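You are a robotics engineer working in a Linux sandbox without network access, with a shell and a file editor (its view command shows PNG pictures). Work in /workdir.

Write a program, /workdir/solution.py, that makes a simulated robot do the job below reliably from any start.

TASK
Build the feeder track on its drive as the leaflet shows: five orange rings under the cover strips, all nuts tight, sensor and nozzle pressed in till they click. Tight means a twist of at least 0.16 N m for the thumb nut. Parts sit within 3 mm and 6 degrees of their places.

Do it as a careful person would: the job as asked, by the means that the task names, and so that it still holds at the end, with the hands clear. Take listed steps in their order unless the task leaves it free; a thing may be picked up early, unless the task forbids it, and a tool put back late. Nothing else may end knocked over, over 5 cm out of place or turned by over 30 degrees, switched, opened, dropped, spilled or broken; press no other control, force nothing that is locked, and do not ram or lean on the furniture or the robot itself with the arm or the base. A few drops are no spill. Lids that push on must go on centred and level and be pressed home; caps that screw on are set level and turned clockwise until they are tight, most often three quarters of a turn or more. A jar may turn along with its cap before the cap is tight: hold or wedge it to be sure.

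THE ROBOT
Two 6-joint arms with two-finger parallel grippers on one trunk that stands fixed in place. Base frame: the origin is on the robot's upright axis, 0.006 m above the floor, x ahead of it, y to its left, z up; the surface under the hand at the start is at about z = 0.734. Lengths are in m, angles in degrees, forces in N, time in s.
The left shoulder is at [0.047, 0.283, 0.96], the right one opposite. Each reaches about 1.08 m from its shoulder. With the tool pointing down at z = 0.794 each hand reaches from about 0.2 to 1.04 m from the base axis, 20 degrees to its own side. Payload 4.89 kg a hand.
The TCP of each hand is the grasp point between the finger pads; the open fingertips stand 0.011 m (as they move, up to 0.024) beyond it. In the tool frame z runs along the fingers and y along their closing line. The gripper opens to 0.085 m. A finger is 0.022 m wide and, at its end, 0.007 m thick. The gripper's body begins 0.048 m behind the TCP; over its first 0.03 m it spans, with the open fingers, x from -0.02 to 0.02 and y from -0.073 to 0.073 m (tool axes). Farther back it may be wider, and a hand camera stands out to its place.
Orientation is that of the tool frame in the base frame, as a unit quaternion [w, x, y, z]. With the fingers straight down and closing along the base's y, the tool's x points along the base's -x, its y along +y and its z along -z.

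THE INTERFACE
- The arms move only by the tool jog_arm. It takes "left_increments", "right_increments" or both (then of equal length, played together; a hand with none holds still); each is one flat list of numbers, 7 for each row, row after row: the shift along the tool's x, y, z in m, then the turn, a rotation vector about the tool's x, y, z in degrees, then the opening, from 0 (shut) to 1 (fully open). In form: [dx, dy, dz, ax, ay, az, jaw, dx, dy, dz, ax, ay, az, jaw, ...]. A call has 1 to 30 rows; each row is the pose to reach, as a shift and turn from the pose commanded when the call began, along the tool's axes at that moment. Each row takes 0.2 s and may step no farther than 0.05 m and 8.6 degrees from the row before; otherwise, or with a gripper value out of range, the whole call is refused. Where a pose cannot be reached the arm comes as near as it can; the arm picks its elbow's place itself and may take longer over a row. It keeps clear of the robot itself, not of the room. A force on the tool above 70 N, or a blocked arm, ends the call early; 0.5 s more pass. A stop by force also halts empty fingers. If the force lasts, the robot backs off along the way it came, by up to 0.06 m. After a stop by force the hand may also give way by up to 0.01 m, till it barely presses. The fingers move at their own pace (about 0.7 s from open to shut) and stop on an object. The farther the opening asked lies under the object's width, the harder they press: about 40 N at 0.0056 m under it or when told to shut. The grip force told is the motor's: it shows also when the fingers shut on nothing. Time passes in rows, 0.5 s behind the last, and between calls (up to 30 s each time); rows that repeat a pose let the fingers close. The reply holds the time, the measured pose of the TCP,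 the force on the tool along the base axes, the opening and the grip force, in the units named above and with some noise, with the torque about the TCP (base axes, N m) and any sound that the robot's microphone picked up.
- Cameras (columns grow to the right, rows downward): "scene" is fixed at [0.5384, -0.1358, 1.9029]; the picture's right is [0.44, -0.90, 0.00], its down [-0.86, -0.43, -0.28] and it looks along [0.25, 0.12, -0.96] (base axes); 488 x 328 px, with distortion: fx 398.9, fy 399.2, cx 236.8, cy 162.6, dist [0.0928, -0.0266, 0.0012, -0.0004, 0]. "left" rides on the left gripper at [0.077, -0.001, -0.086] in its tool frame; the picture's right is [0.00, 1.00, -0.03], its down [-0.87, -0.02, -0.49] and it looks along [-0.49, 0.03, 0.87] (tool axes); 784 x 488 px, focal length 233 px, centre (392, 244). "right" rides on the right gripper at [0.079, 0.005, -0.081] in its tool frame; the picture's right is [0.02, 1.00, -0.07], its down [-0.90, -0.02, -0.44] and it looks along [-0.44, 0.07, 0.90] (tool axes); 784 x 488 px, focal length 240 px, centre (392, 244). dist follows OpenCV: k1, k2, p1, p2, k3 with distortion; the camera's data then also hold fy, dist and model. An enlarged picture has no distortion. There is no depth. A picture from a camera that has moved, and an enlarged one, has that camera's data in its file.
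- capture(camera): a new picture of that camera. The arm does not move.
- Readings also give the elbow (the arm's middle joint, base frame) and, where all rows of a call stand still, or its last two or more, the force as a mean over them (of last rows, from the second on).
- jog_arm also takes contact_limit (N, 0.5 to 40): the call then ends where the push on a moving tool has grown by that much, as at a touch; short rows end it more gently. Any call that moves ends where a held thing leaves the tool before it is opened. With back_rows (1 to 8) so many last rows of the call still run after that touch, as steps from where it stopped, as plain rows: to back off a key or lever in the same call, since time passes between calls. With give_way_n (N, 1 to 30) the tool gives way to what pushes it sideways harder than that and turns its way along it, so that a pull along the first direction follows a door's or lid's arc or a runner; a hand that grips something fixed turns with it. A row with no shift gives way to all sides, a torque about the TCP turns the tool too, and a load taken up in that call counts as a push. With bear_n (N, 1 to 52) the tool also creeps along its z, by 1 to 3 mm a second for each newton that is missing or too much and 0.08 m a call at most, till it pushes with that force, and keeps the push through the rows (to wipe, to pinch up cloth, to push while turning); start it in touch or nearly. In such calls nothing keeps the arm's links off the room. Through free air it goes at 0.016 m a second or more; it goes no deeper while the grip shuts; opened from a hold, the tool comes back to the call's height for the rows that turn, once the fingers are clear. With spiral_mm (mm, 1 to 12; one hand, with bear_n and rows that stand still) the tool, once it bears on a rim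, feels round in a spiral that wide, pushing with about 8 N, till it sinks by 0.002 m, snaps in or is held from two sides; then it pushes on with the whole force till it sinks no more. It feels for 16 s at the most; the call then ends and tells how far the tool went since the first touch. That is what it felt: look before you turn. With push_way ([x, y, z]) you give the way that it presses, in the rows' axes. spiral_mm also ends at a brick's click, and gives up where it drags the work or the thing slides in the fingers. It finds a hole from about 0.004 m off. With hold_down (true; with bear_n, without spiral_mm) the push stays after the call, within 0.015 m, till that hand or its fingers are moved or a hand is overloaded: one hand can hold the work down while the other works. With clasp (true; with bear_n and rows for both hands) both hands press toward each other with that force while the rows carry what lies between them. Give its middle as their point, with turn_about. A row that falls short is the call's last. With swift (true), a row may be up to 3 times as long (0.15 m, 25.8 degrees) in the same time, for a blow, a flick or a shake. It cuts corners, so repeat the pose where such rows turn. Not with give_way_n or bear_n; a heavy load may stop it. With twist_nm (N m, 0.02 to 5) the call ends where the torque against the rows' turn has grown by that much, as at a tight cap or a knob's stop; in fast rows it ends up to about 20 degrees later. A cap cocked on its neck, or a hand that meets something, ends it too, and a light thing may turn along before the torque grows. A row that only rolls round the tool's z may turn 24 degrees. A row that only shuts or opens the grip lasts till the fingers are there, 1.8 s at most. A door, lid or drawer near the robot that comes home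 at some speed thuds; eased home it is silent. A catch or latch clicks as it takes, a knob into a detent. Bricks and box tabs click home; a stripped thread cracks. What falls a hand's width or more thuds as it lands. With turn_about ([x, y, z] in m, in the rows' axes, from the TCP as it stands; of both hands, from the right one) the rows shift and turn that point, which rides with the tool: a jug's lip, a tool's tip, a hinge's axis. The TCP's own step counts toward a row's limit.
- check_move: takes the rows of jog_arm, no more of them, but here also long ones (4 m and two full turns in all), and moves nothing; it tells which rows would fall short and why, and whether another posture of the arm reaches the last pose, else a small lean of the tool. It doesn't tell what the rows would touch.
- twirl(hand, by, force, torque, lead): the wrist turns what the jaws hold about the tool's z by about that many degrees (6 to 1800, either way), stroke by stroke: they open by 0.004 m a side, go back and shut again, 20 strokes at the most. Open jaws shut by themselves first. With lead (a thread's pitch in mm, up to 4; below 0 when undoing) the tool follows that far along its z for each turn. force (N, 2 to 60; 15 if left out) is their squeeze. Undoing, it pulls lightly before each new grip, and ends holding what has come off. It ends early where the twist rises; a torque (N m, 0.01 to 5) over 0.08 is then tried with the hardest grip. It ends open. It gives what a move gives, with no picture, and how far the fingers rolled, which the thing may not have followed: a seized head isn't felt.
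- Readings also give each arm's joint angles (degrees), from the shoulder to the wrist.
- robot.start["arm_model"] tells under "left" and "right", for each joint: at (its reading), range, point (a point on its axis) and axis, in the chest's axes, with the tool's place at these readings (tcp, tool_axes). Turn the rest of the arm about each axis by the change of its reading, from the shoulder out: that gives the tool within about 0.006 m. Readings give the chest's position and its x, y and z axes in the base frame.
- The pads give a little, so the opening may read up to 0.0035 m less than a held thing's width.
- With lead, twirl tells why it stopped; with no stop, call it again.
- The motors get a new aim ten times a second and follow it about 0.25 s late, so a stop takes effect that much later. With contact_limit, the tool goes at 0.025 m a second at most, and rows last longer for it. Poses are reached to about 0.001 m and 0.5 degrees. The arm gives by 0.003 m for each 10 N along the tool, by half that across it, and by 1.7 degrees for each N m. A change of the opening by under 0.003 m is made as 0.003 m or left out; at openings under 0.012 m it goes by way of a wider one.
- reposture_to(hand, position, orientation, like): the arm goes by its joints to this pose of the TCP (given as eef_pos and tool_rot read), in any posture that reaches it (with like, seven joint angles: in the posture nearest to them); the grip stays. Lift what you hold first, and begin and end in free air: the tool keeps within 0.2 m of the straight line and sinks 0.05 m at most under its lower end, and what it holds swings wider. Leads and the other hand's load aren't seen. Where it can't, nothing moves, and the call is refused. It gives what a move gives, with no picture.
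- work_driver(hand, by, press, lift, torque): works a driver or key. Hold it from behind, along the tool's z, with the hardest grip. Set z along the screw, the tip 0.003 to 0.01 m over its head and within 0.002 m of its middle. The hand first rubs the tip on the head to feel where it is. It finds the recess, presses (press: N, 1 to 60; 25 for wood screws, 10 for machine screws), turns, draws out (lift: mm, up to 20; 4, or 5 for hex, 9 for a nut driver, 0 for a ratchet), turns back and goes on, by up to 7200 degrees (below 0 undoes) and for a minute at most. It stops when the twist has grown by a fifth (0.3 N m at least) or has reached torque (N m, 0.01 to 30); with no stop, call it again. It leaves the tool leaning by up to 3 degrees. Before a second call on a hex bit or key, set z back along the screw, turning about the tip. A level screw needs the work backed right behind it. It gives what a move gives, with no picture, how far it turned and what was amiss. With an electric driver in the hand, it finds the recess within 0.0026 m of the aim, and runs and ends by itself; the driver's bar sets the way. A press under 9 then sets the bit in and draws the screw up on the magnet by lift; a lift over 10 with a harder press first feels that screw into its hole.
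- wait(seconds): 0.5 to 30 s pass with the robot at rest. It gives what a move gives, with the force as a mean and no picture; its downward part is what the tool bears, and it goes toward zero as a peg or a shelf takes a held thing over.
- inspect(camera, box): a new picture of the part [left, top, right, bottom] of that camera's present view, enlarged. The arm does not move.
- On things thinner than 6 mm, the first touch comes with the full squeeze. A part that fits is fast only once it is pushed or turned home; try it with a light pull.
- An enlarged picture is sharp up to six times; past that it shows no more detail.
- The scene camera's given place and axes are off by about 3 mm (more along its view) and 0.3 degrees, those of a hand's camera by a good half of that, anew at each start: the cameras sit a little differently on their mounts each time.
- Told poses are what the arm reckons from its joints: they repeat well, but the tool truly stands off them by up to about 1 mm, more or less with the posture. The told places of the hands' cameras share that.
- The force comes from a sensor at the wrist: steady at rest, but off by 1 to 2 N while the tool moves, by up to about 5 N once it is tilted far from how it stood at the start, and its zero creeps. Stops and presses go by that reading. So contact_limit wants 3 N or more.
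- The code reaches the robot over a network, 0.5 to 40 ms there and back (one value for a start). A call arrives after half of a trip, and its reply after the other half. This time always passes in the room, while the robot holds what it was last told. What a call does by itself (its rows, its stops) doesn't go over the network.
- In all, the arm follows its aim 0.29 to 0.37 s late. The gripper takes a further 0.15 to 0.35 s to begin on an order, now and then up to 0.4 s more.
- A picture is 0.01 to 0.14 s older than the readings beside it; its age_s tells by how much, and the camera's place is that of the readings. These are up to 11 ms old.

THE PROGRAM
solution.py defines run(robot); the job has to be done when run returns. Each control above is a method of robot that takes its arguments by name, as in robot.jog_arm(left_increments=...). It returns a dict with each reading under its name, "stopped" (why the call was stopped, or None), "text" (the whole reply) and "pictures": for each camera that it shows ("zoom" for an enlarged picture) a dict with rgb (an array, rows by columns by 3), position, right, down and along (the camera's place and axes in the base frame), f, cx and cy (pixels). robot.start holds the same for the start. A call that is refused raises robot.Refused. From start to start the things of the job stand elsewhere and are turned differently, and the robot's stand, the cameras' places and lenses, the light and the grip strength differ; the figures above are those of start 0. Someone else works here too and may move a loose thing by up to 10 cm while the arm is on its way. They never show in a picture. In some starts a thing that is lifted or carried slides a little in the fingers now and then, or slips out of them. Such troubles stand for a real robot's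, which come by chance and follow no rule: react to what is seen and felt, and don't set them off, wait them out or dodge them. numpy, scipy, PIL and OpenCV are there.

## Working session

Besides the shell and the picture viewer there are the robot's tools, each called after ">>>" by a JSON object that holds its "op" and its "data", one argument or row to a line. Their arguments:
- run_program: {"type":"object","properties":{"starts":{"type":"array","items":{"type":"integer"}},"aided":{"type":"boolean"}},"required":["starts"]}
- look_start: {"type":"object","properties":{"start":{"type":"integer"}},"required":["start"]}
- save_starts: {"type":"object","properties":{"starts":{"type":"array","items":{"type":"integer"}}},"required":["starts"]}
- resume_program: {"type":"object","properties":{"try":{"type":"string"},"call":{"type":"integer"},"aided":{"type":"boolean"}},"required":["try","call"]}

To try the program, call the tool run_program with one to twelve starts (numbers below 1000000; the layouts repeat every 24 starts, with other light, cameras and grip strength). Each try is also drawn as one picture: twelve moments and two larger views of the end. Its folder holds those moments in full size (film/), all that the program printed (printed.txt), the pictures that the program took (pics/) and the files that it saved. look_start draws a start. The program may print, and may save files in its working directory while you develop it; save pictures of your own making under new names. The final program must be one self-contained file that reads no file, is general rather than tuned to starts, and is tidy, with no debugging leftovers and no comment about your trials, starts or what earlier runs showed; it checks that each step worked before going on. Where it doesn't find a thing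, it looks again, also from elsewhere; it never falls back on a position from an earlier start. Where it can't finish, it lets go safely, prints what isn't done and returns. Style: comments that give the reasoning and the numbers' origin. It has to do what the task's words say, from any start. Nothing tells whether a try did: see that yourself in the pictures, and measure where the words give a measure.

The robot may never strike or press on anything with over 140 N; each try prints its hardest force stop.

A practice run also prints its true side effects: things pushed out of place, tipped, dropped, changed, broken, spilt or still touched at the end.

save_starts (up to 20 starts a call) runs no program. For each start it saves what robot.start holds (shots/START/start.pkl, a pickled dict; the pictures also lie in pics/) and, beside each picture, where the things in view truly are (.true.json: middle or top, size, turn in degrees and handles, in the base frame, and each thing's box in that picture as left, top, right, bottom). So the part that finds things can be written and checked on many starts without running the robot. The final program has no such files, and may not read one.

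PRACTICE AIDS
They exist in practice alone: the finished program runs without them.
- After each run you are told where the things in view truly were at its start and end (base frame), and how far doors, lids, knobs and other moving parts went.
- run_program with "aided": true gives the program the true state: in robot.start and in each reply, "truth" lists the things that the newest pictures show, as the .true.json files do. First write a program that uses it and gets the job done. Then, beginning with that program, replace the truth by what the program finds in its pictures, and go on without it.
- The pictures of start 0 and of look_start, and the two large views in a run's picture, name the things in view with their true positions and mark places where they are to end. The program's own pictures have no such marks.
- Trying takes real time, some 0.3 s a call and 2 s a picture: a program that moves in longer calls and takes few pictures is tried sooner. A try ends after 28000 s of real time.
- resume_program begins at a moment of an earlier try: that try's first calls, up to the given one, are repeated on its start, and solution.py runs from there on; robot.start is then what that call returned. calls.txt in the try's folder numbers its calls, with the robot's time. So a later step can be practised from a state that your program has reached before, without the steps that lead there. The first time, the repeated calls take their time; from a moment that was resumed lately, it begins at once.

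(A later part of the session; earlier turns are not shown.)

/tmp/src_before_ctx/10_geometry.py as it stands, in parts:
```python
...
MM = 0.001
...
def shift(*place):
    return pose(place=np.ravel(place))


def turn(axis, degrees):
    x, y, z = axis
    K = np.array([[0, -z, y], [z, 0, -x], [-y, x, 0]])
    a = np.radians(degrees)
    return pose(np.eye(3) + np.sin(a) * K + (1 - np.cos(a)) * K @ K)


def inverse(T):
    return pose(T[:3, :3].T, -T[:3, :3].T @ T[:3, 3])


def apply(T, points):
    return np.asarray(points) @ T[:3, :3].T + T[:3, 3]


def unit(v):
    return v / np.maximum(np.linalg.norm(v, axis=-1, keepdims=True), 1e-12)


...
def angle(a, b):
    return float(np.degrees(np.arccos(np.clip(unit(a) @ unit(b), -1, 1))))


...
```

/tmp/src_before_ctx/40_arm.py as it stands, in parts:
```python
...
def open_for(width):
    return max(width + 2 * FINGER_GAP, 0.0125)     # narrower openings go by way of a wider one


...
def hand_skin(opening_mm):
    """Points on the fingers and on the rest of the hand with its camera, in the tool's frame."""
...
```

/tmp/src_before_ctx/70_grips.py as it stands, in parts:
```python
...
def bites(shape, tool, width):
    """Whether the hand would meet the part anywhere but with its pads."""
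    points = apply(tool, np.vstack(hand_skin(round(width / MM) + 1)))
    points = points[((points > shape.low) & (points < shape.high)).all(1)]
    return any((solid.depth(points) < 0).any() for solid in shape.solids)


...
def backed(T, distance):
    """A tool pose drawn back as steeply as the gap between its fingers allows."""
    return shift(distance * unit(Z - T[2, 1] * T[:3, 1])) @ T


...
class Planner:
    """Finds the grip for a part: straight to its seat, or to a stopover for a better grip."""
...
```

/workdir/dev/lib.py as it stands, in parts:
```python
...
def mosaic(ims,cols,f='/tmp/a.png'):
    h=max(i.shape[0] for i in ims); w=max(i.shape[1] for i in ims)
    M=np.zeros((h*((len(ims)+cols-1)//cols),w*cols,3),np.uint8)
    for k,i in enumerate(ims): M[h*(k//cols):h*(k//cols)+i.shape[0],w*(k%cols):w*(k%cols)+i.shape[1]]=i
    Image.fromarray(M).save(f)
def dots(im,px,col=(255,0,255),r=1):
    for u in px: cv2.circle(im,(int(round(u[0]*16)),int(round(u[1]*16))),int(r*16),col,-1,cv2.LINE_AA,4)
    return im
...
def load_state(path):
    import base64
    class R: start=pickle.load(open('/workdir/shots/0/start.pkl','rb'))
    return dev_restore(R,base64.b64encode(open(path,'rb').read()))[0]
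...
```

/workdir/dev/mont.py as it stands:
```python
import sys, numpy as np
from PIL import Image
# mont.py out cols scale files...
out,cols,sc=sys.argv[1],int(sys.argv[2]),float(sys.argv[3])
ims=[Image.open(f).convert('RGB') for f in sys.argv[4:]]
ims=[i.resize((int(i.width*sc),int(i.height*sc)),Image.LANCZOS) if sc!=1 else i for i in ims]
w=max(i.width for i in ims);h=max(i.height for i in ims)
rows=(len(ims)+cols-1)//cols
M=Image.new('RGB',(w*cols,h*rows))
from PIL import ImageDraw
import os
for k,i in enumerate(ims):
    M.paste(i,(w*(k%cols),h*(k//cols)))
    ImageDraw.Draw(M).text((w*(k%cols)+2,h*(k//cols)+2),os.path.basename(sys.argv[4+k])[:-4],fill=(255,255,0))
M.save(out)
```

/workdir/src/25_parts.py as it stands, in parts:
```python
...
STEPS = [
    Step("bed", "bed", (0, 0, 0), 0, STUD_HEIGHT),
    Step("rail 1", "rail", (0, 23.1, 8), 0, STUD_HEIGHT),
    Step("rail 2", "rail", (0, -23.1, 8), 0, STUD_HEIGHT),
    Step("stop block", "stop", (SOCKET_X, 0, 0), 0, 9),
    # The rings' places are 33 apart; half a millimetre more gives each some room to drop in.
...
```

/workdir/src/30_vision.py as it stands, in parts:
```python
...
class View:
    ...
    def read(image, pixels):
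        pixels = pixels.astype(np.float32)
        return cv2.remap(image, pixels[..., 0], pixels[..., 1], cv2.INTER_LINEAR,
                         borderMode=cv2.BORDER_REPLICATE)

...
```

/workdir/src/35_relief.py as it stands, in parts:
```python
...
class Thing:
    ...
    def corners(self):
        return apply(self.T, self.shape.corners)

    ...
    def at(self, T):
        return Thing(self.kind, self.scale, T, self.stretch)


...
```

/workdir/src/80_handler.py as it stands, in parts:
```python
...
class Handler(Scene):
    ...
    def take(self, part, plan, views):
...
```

View /tmp/a.png

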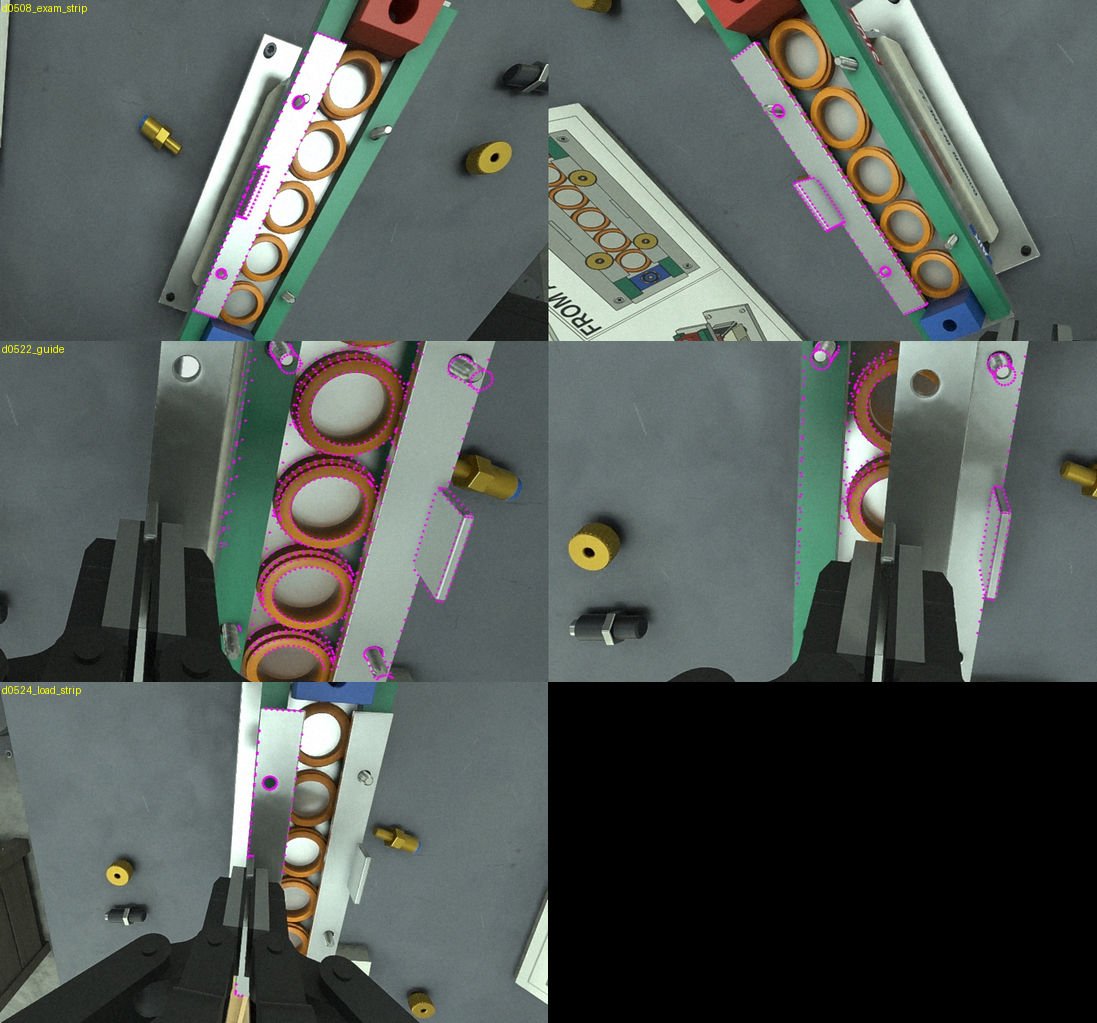

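```bash
cd /workdir && python3 dev/mont.py /tmp/a.png 1 0.62 runs/039_start23/d0364_exam_ring.jpg runs/039_start23/d0429_exam_ring.jpg runs/039_start76/d0069_exam_bed.jpg runs/039_start76/d0078_exam_bed.jpg; dev/rp 039_start23 381 389 | cut -c1-300;  dev/rp 039_start76 70 97 | cut -c1-120
```

```text
381 {'contact_limit': 6} | 734.1; right: [0.8382,-0.0007,0.8816]; q: [0.001,-0.625,0.78,0.005]; F: [-0.1,0.6,0.0]; M: [-0.05,0.01,0.04]; w: 0.032; g: 43.4
382 {'contact_limit': 6} | 735.6; right: [0.8382,-0.0007,0.8816]; q: [0.001,-0.625,0.78,0.005]; F: [0.1,0.6,0.1]; M: [-0.06,0.04,0.04]; w: 0.032; g: 43.7
383 {'contact_limit': 6} | 737.1; right: [0.8387,-0.0014,0.8808]; q: [0.001,-0.625,0.78,0.005]; F: [-0.1,0.5,0.3]; M: [-0.06,0.02,0.04]; w: 0.032; g: 43.6
384 {'contact_limit': 4} | 738.9; right: [0.8386,-0.0017,0.8709]; q: [0.001,-0.625,0.78,0.005]; F: [-0.1,0.5,0.2]; M: [-0.05,0.01,0.03]; w: 0.032; g: 43.6
385 {'contact_limit': 6} | 740.6; right: [0.8383,-0.0014,0.8671]; q: [0.002,-0.626,0.78,0.004]; F: [-0.3,0.1,1.0]; M: [-0.01,-0.02,0.03]; w: 0.032; g: 44.0; stopped in row 6: changed by as much as was asked
386 {'contact_limit': 6} | 742.0; right: [0.8383,-0.001,0.8671]; q: [0.002,-0.626,0.78,0.004]; F: [-0.1,0.6,1.7]; M: [-0.06,0.01,0.03]; w: 0.032; g: 44.0; stopped in row 4: changed by as much as was asked
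387 {'bear_n': 10,} | 745.2; right: [0.8374,-0.0007,0.8603]; q: [-0.001,-0.626,0.78,0.001]; F: [-0.2,0.0,1.9]; M: [-0.04,0.01,0.02]; w: 0.032; g: 43.6; the right tool went since the first touch: [-0.0005,0.0006,-0.0065]; stopped i
388 {} | 746.7; right: [0.8374,-0.0008,0.8603]; q: [-0.001,-0.625,0.78,0.001]; F: [-0.1,0.5,0.2]; M: [-0.05,0.02,0.03]; w: 0.0392; g: 0.1
389 {} | 748.6; right: [0.8375,-0.0007,0.8941]; q: [-0.001,-0.625,0.78,0.001]; F: [0.3,1.1,-0.3]; M: [-0.12,0.06,0.03]; w: 0.0392; g: 0.0
70 {} | 186.8; left: [1.0099,0.1954,0.8072]; q: [-0.102,0.718,-0.682,0.095]; F: [-1.0,0.5,0.2]; M: [-0.08,-0.12,-0.02]; 
71 {'contact_limit': 4} | 189.7; left: [1.0097,0.1954,0.7785]; q: [-0.102,0.718,-0.682,0.095]; F: [-0.8,-0.3,0.5]; M: [0
72 {'contact_limit': 8} | 195.8; left: [1.0057,0.2894,0.7787]; q: [-0.102,0.718,-0.682,0.095]; F: [-1.2,-1.2,0.1]; M: [0
73 {} | 197.2; left: [1.0054,0.2869,0.7786]; q: [-0.102,0.718,-0.682,0.095]; F: [-1.1,0.0,0.0]; M: [-0.01,-0.16,0.0]; w:
74 {} | 199.1; left: [0.9966,0.286,0.8111]; q: [-0.102,0.718,-0.682,0.095]; F: [-0.7,0.2,-0.2]; M: [-0.05,-0.1,-0.02]; w
75 {} | 201.7; left: [0.9092,0.4864,0.8365]; q: [0.075,-0.626,0.775,-0.044]; F: [-0.5,-0.1,-0.3]; M: [0.01,-0.07,0.01]; 
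77 {} | 204.4; left: [1.0401,0.4825,0.858]; q: [-0.105,0.864,-0.472,0.139]; F: [-1.8,0.0,-0.1]; M: [-0.04,-0.25,-0.01]; 
79 {} | 212.7; left: [0.8527,0.351,0.8353]; q: [0.07,-0.626,0.775,-0.055]; F: [-0.1,0.6,0.3]; M: [-0.09,0.0,-0.01]; w: 0
81 {} | 215.3; left: [0.9504,0.364,0.8659]; q: [0.002,0.878,-0.478,0.0]; F: [-0.4,0.1,-0.2]; M: [-0.02,-0.04,-0.01]; w: 
83 {} | 222.8; left: [0.9467,0.2915,0.809]; q: [0.0,0.652,0.758,0.002]; F: [-0.1,0.5,0.2]; M: [-0.06,-0.01,-0.01]; w: 0.
85 {'contact_limit': 6} | 224.8; left: [0.9467,0.2915,0.7988]; q: [0.0,0.652,0.758,-0.003]; F: [0.0,0.1,0.3]; M: [0.0,0.
86 {'contact_limit': 4} | 227.2; left: [0.9466,0.2917,0.7767]; q: [0.0,0.652,0.758,-0.003]; F: [-0.2,0.0,0.3]; M: [0.01,
87 {} | 228.7; left: [0.9466,0.2917,0.7767]; q: [0.0,0.652,0.758,-0.003]; F: [-0.1,0.3,-0.1]; M: [-0.03,0.0,-0.01]; w: 0
88 {} | 230.6; left: [0.9467,0.2917,0.7963]; q: [0.0,0.652,0.758,-0.003]; F: [0.3,0.2,-0.9]; M: [-0.01,0.05,-0.03]; w: 0
90 {} | 234.1; left: [0.6338,0.1686,0.7996]; q: [-0.001,0.708,0.706,0.0]; F: [0.6,0.2,-0.2]; M: [-0.01,0.11,-0.02]; w: 0
91 {'contact_limit': 4} | 237.2; left: [0.6338,0.1687,0.7639]; q: [-0.001,0.708,0.706,-0.001]; F: [-0.1,0.4,1.0]; M: [-0
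92 {} | 238.6; left: [0.6337,0.1687,0.7639]; q: [-0.001,0.708,0.706,-0.001]; F: [0.1,0.5,0.8]; M: [-0.05,0.01,0.0]; w: 0
93 {} | 240.5; left: [0.6337,0.1684,0.7979]; q: [-0.001,0.708,0.706,-0.001]; F: [0.2,0.2,-0.3]; M: [-0.02,0.03,-0.03]; w
94 {} | 243.7; left: [0.923,0.3534,0.8257]; q: [0.003,0.501,0.866,0.0]; F: [-0.2,-0.5,0.2]; M: [0.07,-0.01,-0.02]; w: 0.
96 {} | 247.6; left: [1.0067,0.3819,0.8492]; q: [0.009,0.962,0.259,0.085]; F: [-1.2,-0.2,-0.1]; M: [0.01,-0.15,0.0]; w: 
```

View /tmp/a.png

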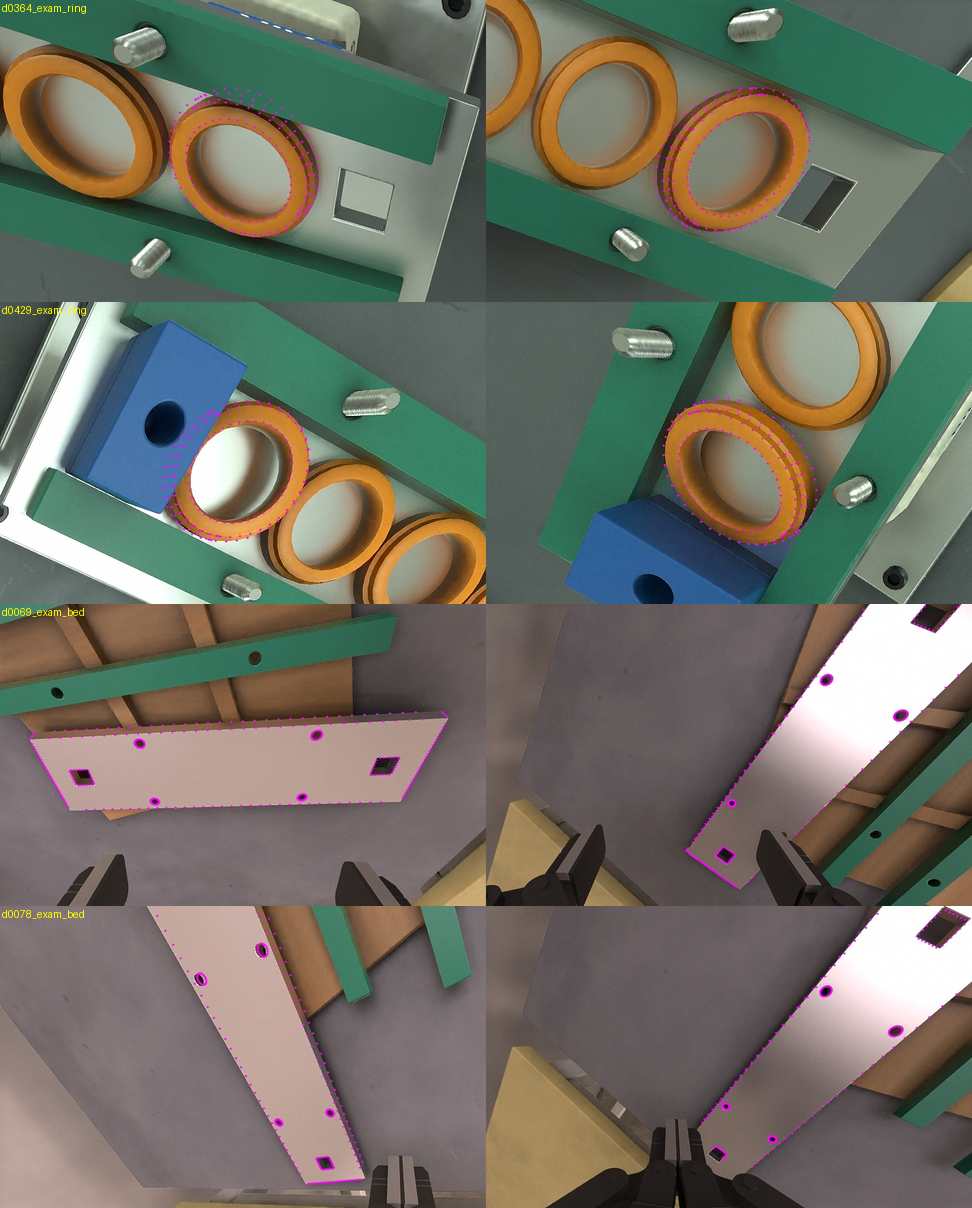

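```bash
cd /workdir && awk '/=== step 10/{f=1} /=== step 12/{f=0} f' runs/039_start80/log.txt | grep -v "ARRIVAL\|  down\|===\|hover" | cut -c1-170 | head -70; grep -c . runs/039_start8[02]/log.txt; grep -h "shove" runs/02[36]_*/log.txt runs/03[679]*/log.txt | cut -c1-100
```

```text
[398 840s] examine strip [0.8062] [-0.3  0.3 -0.5] tilt 133.3 
[398 843s] plan left False 74.725 33.0 33.0
[404 851s] gripped 0.0026 0.0339 0.0271 [-0.2  0.4  1.7] [-1.26 -0.32 -2.3 ][-0.02  0.06 -0.18]
[404 851s] TROUBLE the fingers did not get hold of the part
[409 856s] examine strip [0.8617] [ 0.7  0.2 -0.5] tilt 0.3 
[409 856s] plan left True 0.0031 0.0 0.0119
[414 861s] gripped 0.0001 0.0028 0.0027 [-0.1  0.5  0.9] [0.11 0.02 0.05][ 0.01 -0.16 -0.3 ]
[419 870s] track 0.8371 [ 0.25 -0.3  -0.2 ][-0.   -0.   -0.06]
[421 873s] load 0.7151 0.7151 [0.26 0.01 0.15] [-0.1 -0.  -0.1] 
[426 886s] lowered 0.0815 [0.19 0.19] [-0.6  0.5  4.9]
[432 894s] examine strip [0.8344] [-0.2  0.6 -0.2] tilt 1.5 
[432 895s] misfit 0.5167 -0.5347 0.3015
[436 899s] examine strip [0.7951] [-0.1 -0.5 -0.5] tilt 133.9 
[436 902s] plan left False 74.725 33.0 33.0
[442 909s] gripped 0.003 0.0339 0.0271 [-0.2  0.4  2.4] [ 1.48 -0.32 -2.57][-0.13  0.54  0.42]
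[442 909s] TROUBLE the fingers did not get hold of the part
[447 914s] examine strip [0.802] [ 0.5 -0.7  0.5] tilt 134.0 
[447 917s] plan left False 80.2806 13.0 53.0
[455 927s] gripped 0.0059 0.0339 0.0271 [0.2 0.7 1. ] [-1.18 -0.45 -5.77][ 0.02  0.02 -0.2 ]
[455 927s] TROUBLE the fingers did not get hold of the part
[462 937s] examine strip [0.8178] [-0.1 -0.9  0.5] tilt 133.6 
[462 941s] plan left False 82.725 33.0 33.0
[467 947s] gripped 0.0033 0.0339 0.0271 [0.4 0.8 2. ] [-1.53  0.53 -2.85][ 0.13 -0.01  0.28]
[467 947s] TROUBLE the fingers did not get hold of the part
[474 958s] examine strip [0.8117] [-0.  -0.5  0.4] tilt 133.4 
[474 961s] plan left False 86.725 33.0 33.0
[483 973s] gripped 0.0022 0.0339 0.0271 [0.  0.6 2.5] [ 0.83 -0.33 -1.97][-0.04  0.32 -0.25]
[483 973s] TROUBLE the fingers did not get hold of the part
[488 978s] examine strip [0.8054] [ 0.1 -0.3 -1.2] tilt 133.8 
[488 982s] plan left False 87.2361 39.0 23.0
[493 989s] gripped 0.0008 0.0028 0.0029 [0.9 1.1 1.8] [-0.   -1.15 -0.39][-0.34 -0.04  0.27]
[495 991s] nudge 4.3479 [0.7455, 0.6648, 0.6061] ['', '', ''] 128.9795
[496 992s] load 0.781 0.781 [ 0.03 -0.01 -0.1 ] [ 0.  -0.1  0. ] 
[498 999s] put down 0.0009 [680.26 135.01 742.89][60.49 34.92 52.76]
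[504 1008s] examine strip [0.4571, 0.8484] [ 10.7  -7.2 -11.4] tilt 136.3 
[504 1011s] plan right False 111.3915 11.2746 58.0
[513 1024s] gripped 0.0067 0.0343 0.0271 [0.1 0.1 0.2] [-1.75  0.29 -6.47][ 0.04 -0.17 -0.04]
[513 1024s] TROUBLE the fingers did not get hold of the part
[518 1029s] examine strip [0.8288] [-0.9 -0.  -0.1] tilt 133.9 
[518 1033s] plan left False 112.2361 39.0 23.0
[526 1045s] gripped 0.0004 0.0028 0.0029 [-0.5  1.8 -0.5] [ 0.09  0.3  -0.41][-0.04  0.14  0.16]
[528 1047s] nudge 3.9655 [0.6421, 0.6679, 0.643] ['', '', ''] 128.8928
[529 1048s] load 0.6861 0.6861 [-0.06  0.03  0.01] [-0.1 -0.1 -0. ] 
[531 1054s] put down 0.0003 [680.58 135.42 742.89][63.36 26.24 39.65]
[537 1059s] examine strip [0.895] [-6.8  8.3 -3.7] tilt 0.1 
[537 1060s] plan left True 0.0031 0.0 0.0119
[542 1065s] gripped 0.0009 0.0028 0.0027 [0.  0.3 0.7] [ 0.09 -0.46  0.73][ 0.17  0.19 -0.27]
[547 1072s] track 0.836 [ 0.2  -0.45 -0.53][-0.   -0.   -0.07]
[549 1075s] load 0.7326 0.7326 [ 0.07  0.07 -0.02] [-0.1 -0.2 -0.1] 
[553 1083s] lowered 0.081 [0.37 0.05] [0.1 0.8 5.5]
[559 1094s] examine strip [0.9036] [0.7 0.4 0.3] tilt 0.6 
[559 1095s] misfit 0.3293 0.213 0.0959
runs/039_start80/log.txt:405
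runs/039_start82/log.txt:369
[67 345s] shove bed [-0.0895  0.0095  0.    ] 30.0 ['rail', 'rail']
[103 409s] shove bed [-0.0895  0.0095  0.    ] 30.0 []
[71 323s] shove bed [-0.0045  0.0899  0.    ] 20.0 []
[65 316s] shove bed [-0.0895  0.0096  0.    ] 30.0 ['rail', 'rail']
[104 383s] shove bed [-0.0895  0.0095  0.    ] 30.0 []
[70 331s] shove bed [-0.0025  0.0499  0.    ] 20.0 []
[79 348s] shove bed [-0.02   -0.0008  0.    ] 20.0 ['rail']
[64 333s] shove bed [-0.0779 -0.0451  0.    ] 35.0 ['rail', 'rail']
[68 354s] shove bed [-0.0855  0.0281  0.    ] 35.0 ['rail', 'rail']
[106 421s] shove bed [-0.0855  0.0281  0.    ] 35.0 []
[85 359s] shove bed [-0.0895  0.0096  0.    ] 30.1019 ['rail', 'rail']
[120 426s] shove bed [-0.0895  0.0096  0.    ] 30.4061 []
[69 334s] shove bed [-0.0045  0.0899  0.    ] 16.0 []
[78 360s] shove bed [-0.02  -0.001  0.   ] 20.0 ['rail']
```

```bash
cd /workdir && cat > /tmp/s80.py <<'E'
exec(open('/workdir/dev/lib.py').read())
ims=[]
for c in (443,456,468,475,484,500,514):
    f=sorted(glob.glob('runs/039_start80/state_*.pkl'),key=lambda f:abs(int(f[-8:-4])-c))[0]
    sc=load_state(f); part=[t for t in sc.loose if t.kind=='strip'][0]; st=STEPS[11]; k=sc.scale*MM
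    sc.failures=globals().get('F',[])
    seat=sc.drive.T@shift(k*np.array(st.place))@turn(Z,st.yaw)
    if c==500: continue
    plan,_=Planner(sc,part,part.T).plan(seat,0.015,0); F=sc.failures+[plan.take]*(2+len(ims))
    print(f[-8:-4],round(plan.cost,1),plan.hold.width,round(angle(plan.take[:3,2],-Z)),[int(bites(part.shape,inverse(part.T)@backed(plan.take,mm*MM),open_for(plan.hold.width))) for mm in range(0,14)],[int(bites(part.shape,inverse(plan.goal)@backed(plan.goal@plan.hold.tool,mm*MM),open_for(plan.hold.width))) for mm in range(0,14)], round(angle(plan.goal[:3,2],Z)), round((part.at(plan.goal).corners[:,2].min()-sc.table)*1000))
    im=np.full((300,600,3),255,np.uint8)
    for j,(T,tool) in enumerate(((part.T,plan.take),(plan.goal,plan.goal@plan.hold.tool))):
        y=unit(np.cross(Z,T[:3,0])); P=lambda p:np.c_[150+300*j+(p-T[:3,3])@y*5000,290-(p[:,2]-sc.table)*5000]
        for o in part.at(T).outlines: cv2.fillConvexPoly(im,cv2.convexHull(np.int32(P(o))),(150,150,150))
        dots(im,P(apply(tool,hand_skin(round(open_for(plan.hold.width)/MM))[0])),(255,0,0),1); dots(im,P(apply(T,[part.shape.centroid])),(0,0,255),3)
    cv2.line(im,(0,290),(600,290),(0,0,0)); ims.append(im)
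mosaic(ims,2)
E
python3 /tmp/s80.py
```

```text
0443 80.3 0.02709388 13 [1, 1, 1, 1, 1, 1, 1, 0, 0, 0, 0, 0, 0, 0] [1, 0, 0, 0, 0, 0, 0, 0, 0, 0, 0, 0, 0, 0] 67 1
0456 74.7 0.02709388 33 [0, 1, 1, 1, 1, 0, 0, 0, 0, 0, 0, 0, 0, 0] [0, 0, 1, 1, 0, 0, 0, 0, 0, 0, 0, 0, 0, 0] 67 1
0468 74.7 0.02709388 33 [0, 1, 1, 1, 1, 0, 0, 0, 0, 0, 0, 0, 0, 0] [0, 0, 1, 1, 0, 0, 0, 0, 0, 0, 0, 0, 0, 0] 67 1
0468 86.7 0.02709388 33 [0, 1, 1, 1, 1, 0, 0, 0, 0, 0, 0, 0, 0, 0] [0, 0, 1, 1, 0, 0, 0, 0, 0, 0, 0, 0, 0, 0] 67 1
0484 78.3 0.0029238000000000003 43 [0, 0, 0, 0, 0, 0, 0, 0, 0, 0, 0, 0, 0, 0] [0, 0, 0, 0, 0, 0, 0, 0, 0, 0, 0, 0, 0, 0] 67 1
0514 81.8 0.02709388 16 [1, 1, 1, 1, 1, 1, 1, 0, 0, 0, 0, 0, 0, 0] [1, 0, 0, 0, 0, 0, 0, 0, 0, 0, 0, 0, 0, 0] 67 1
```

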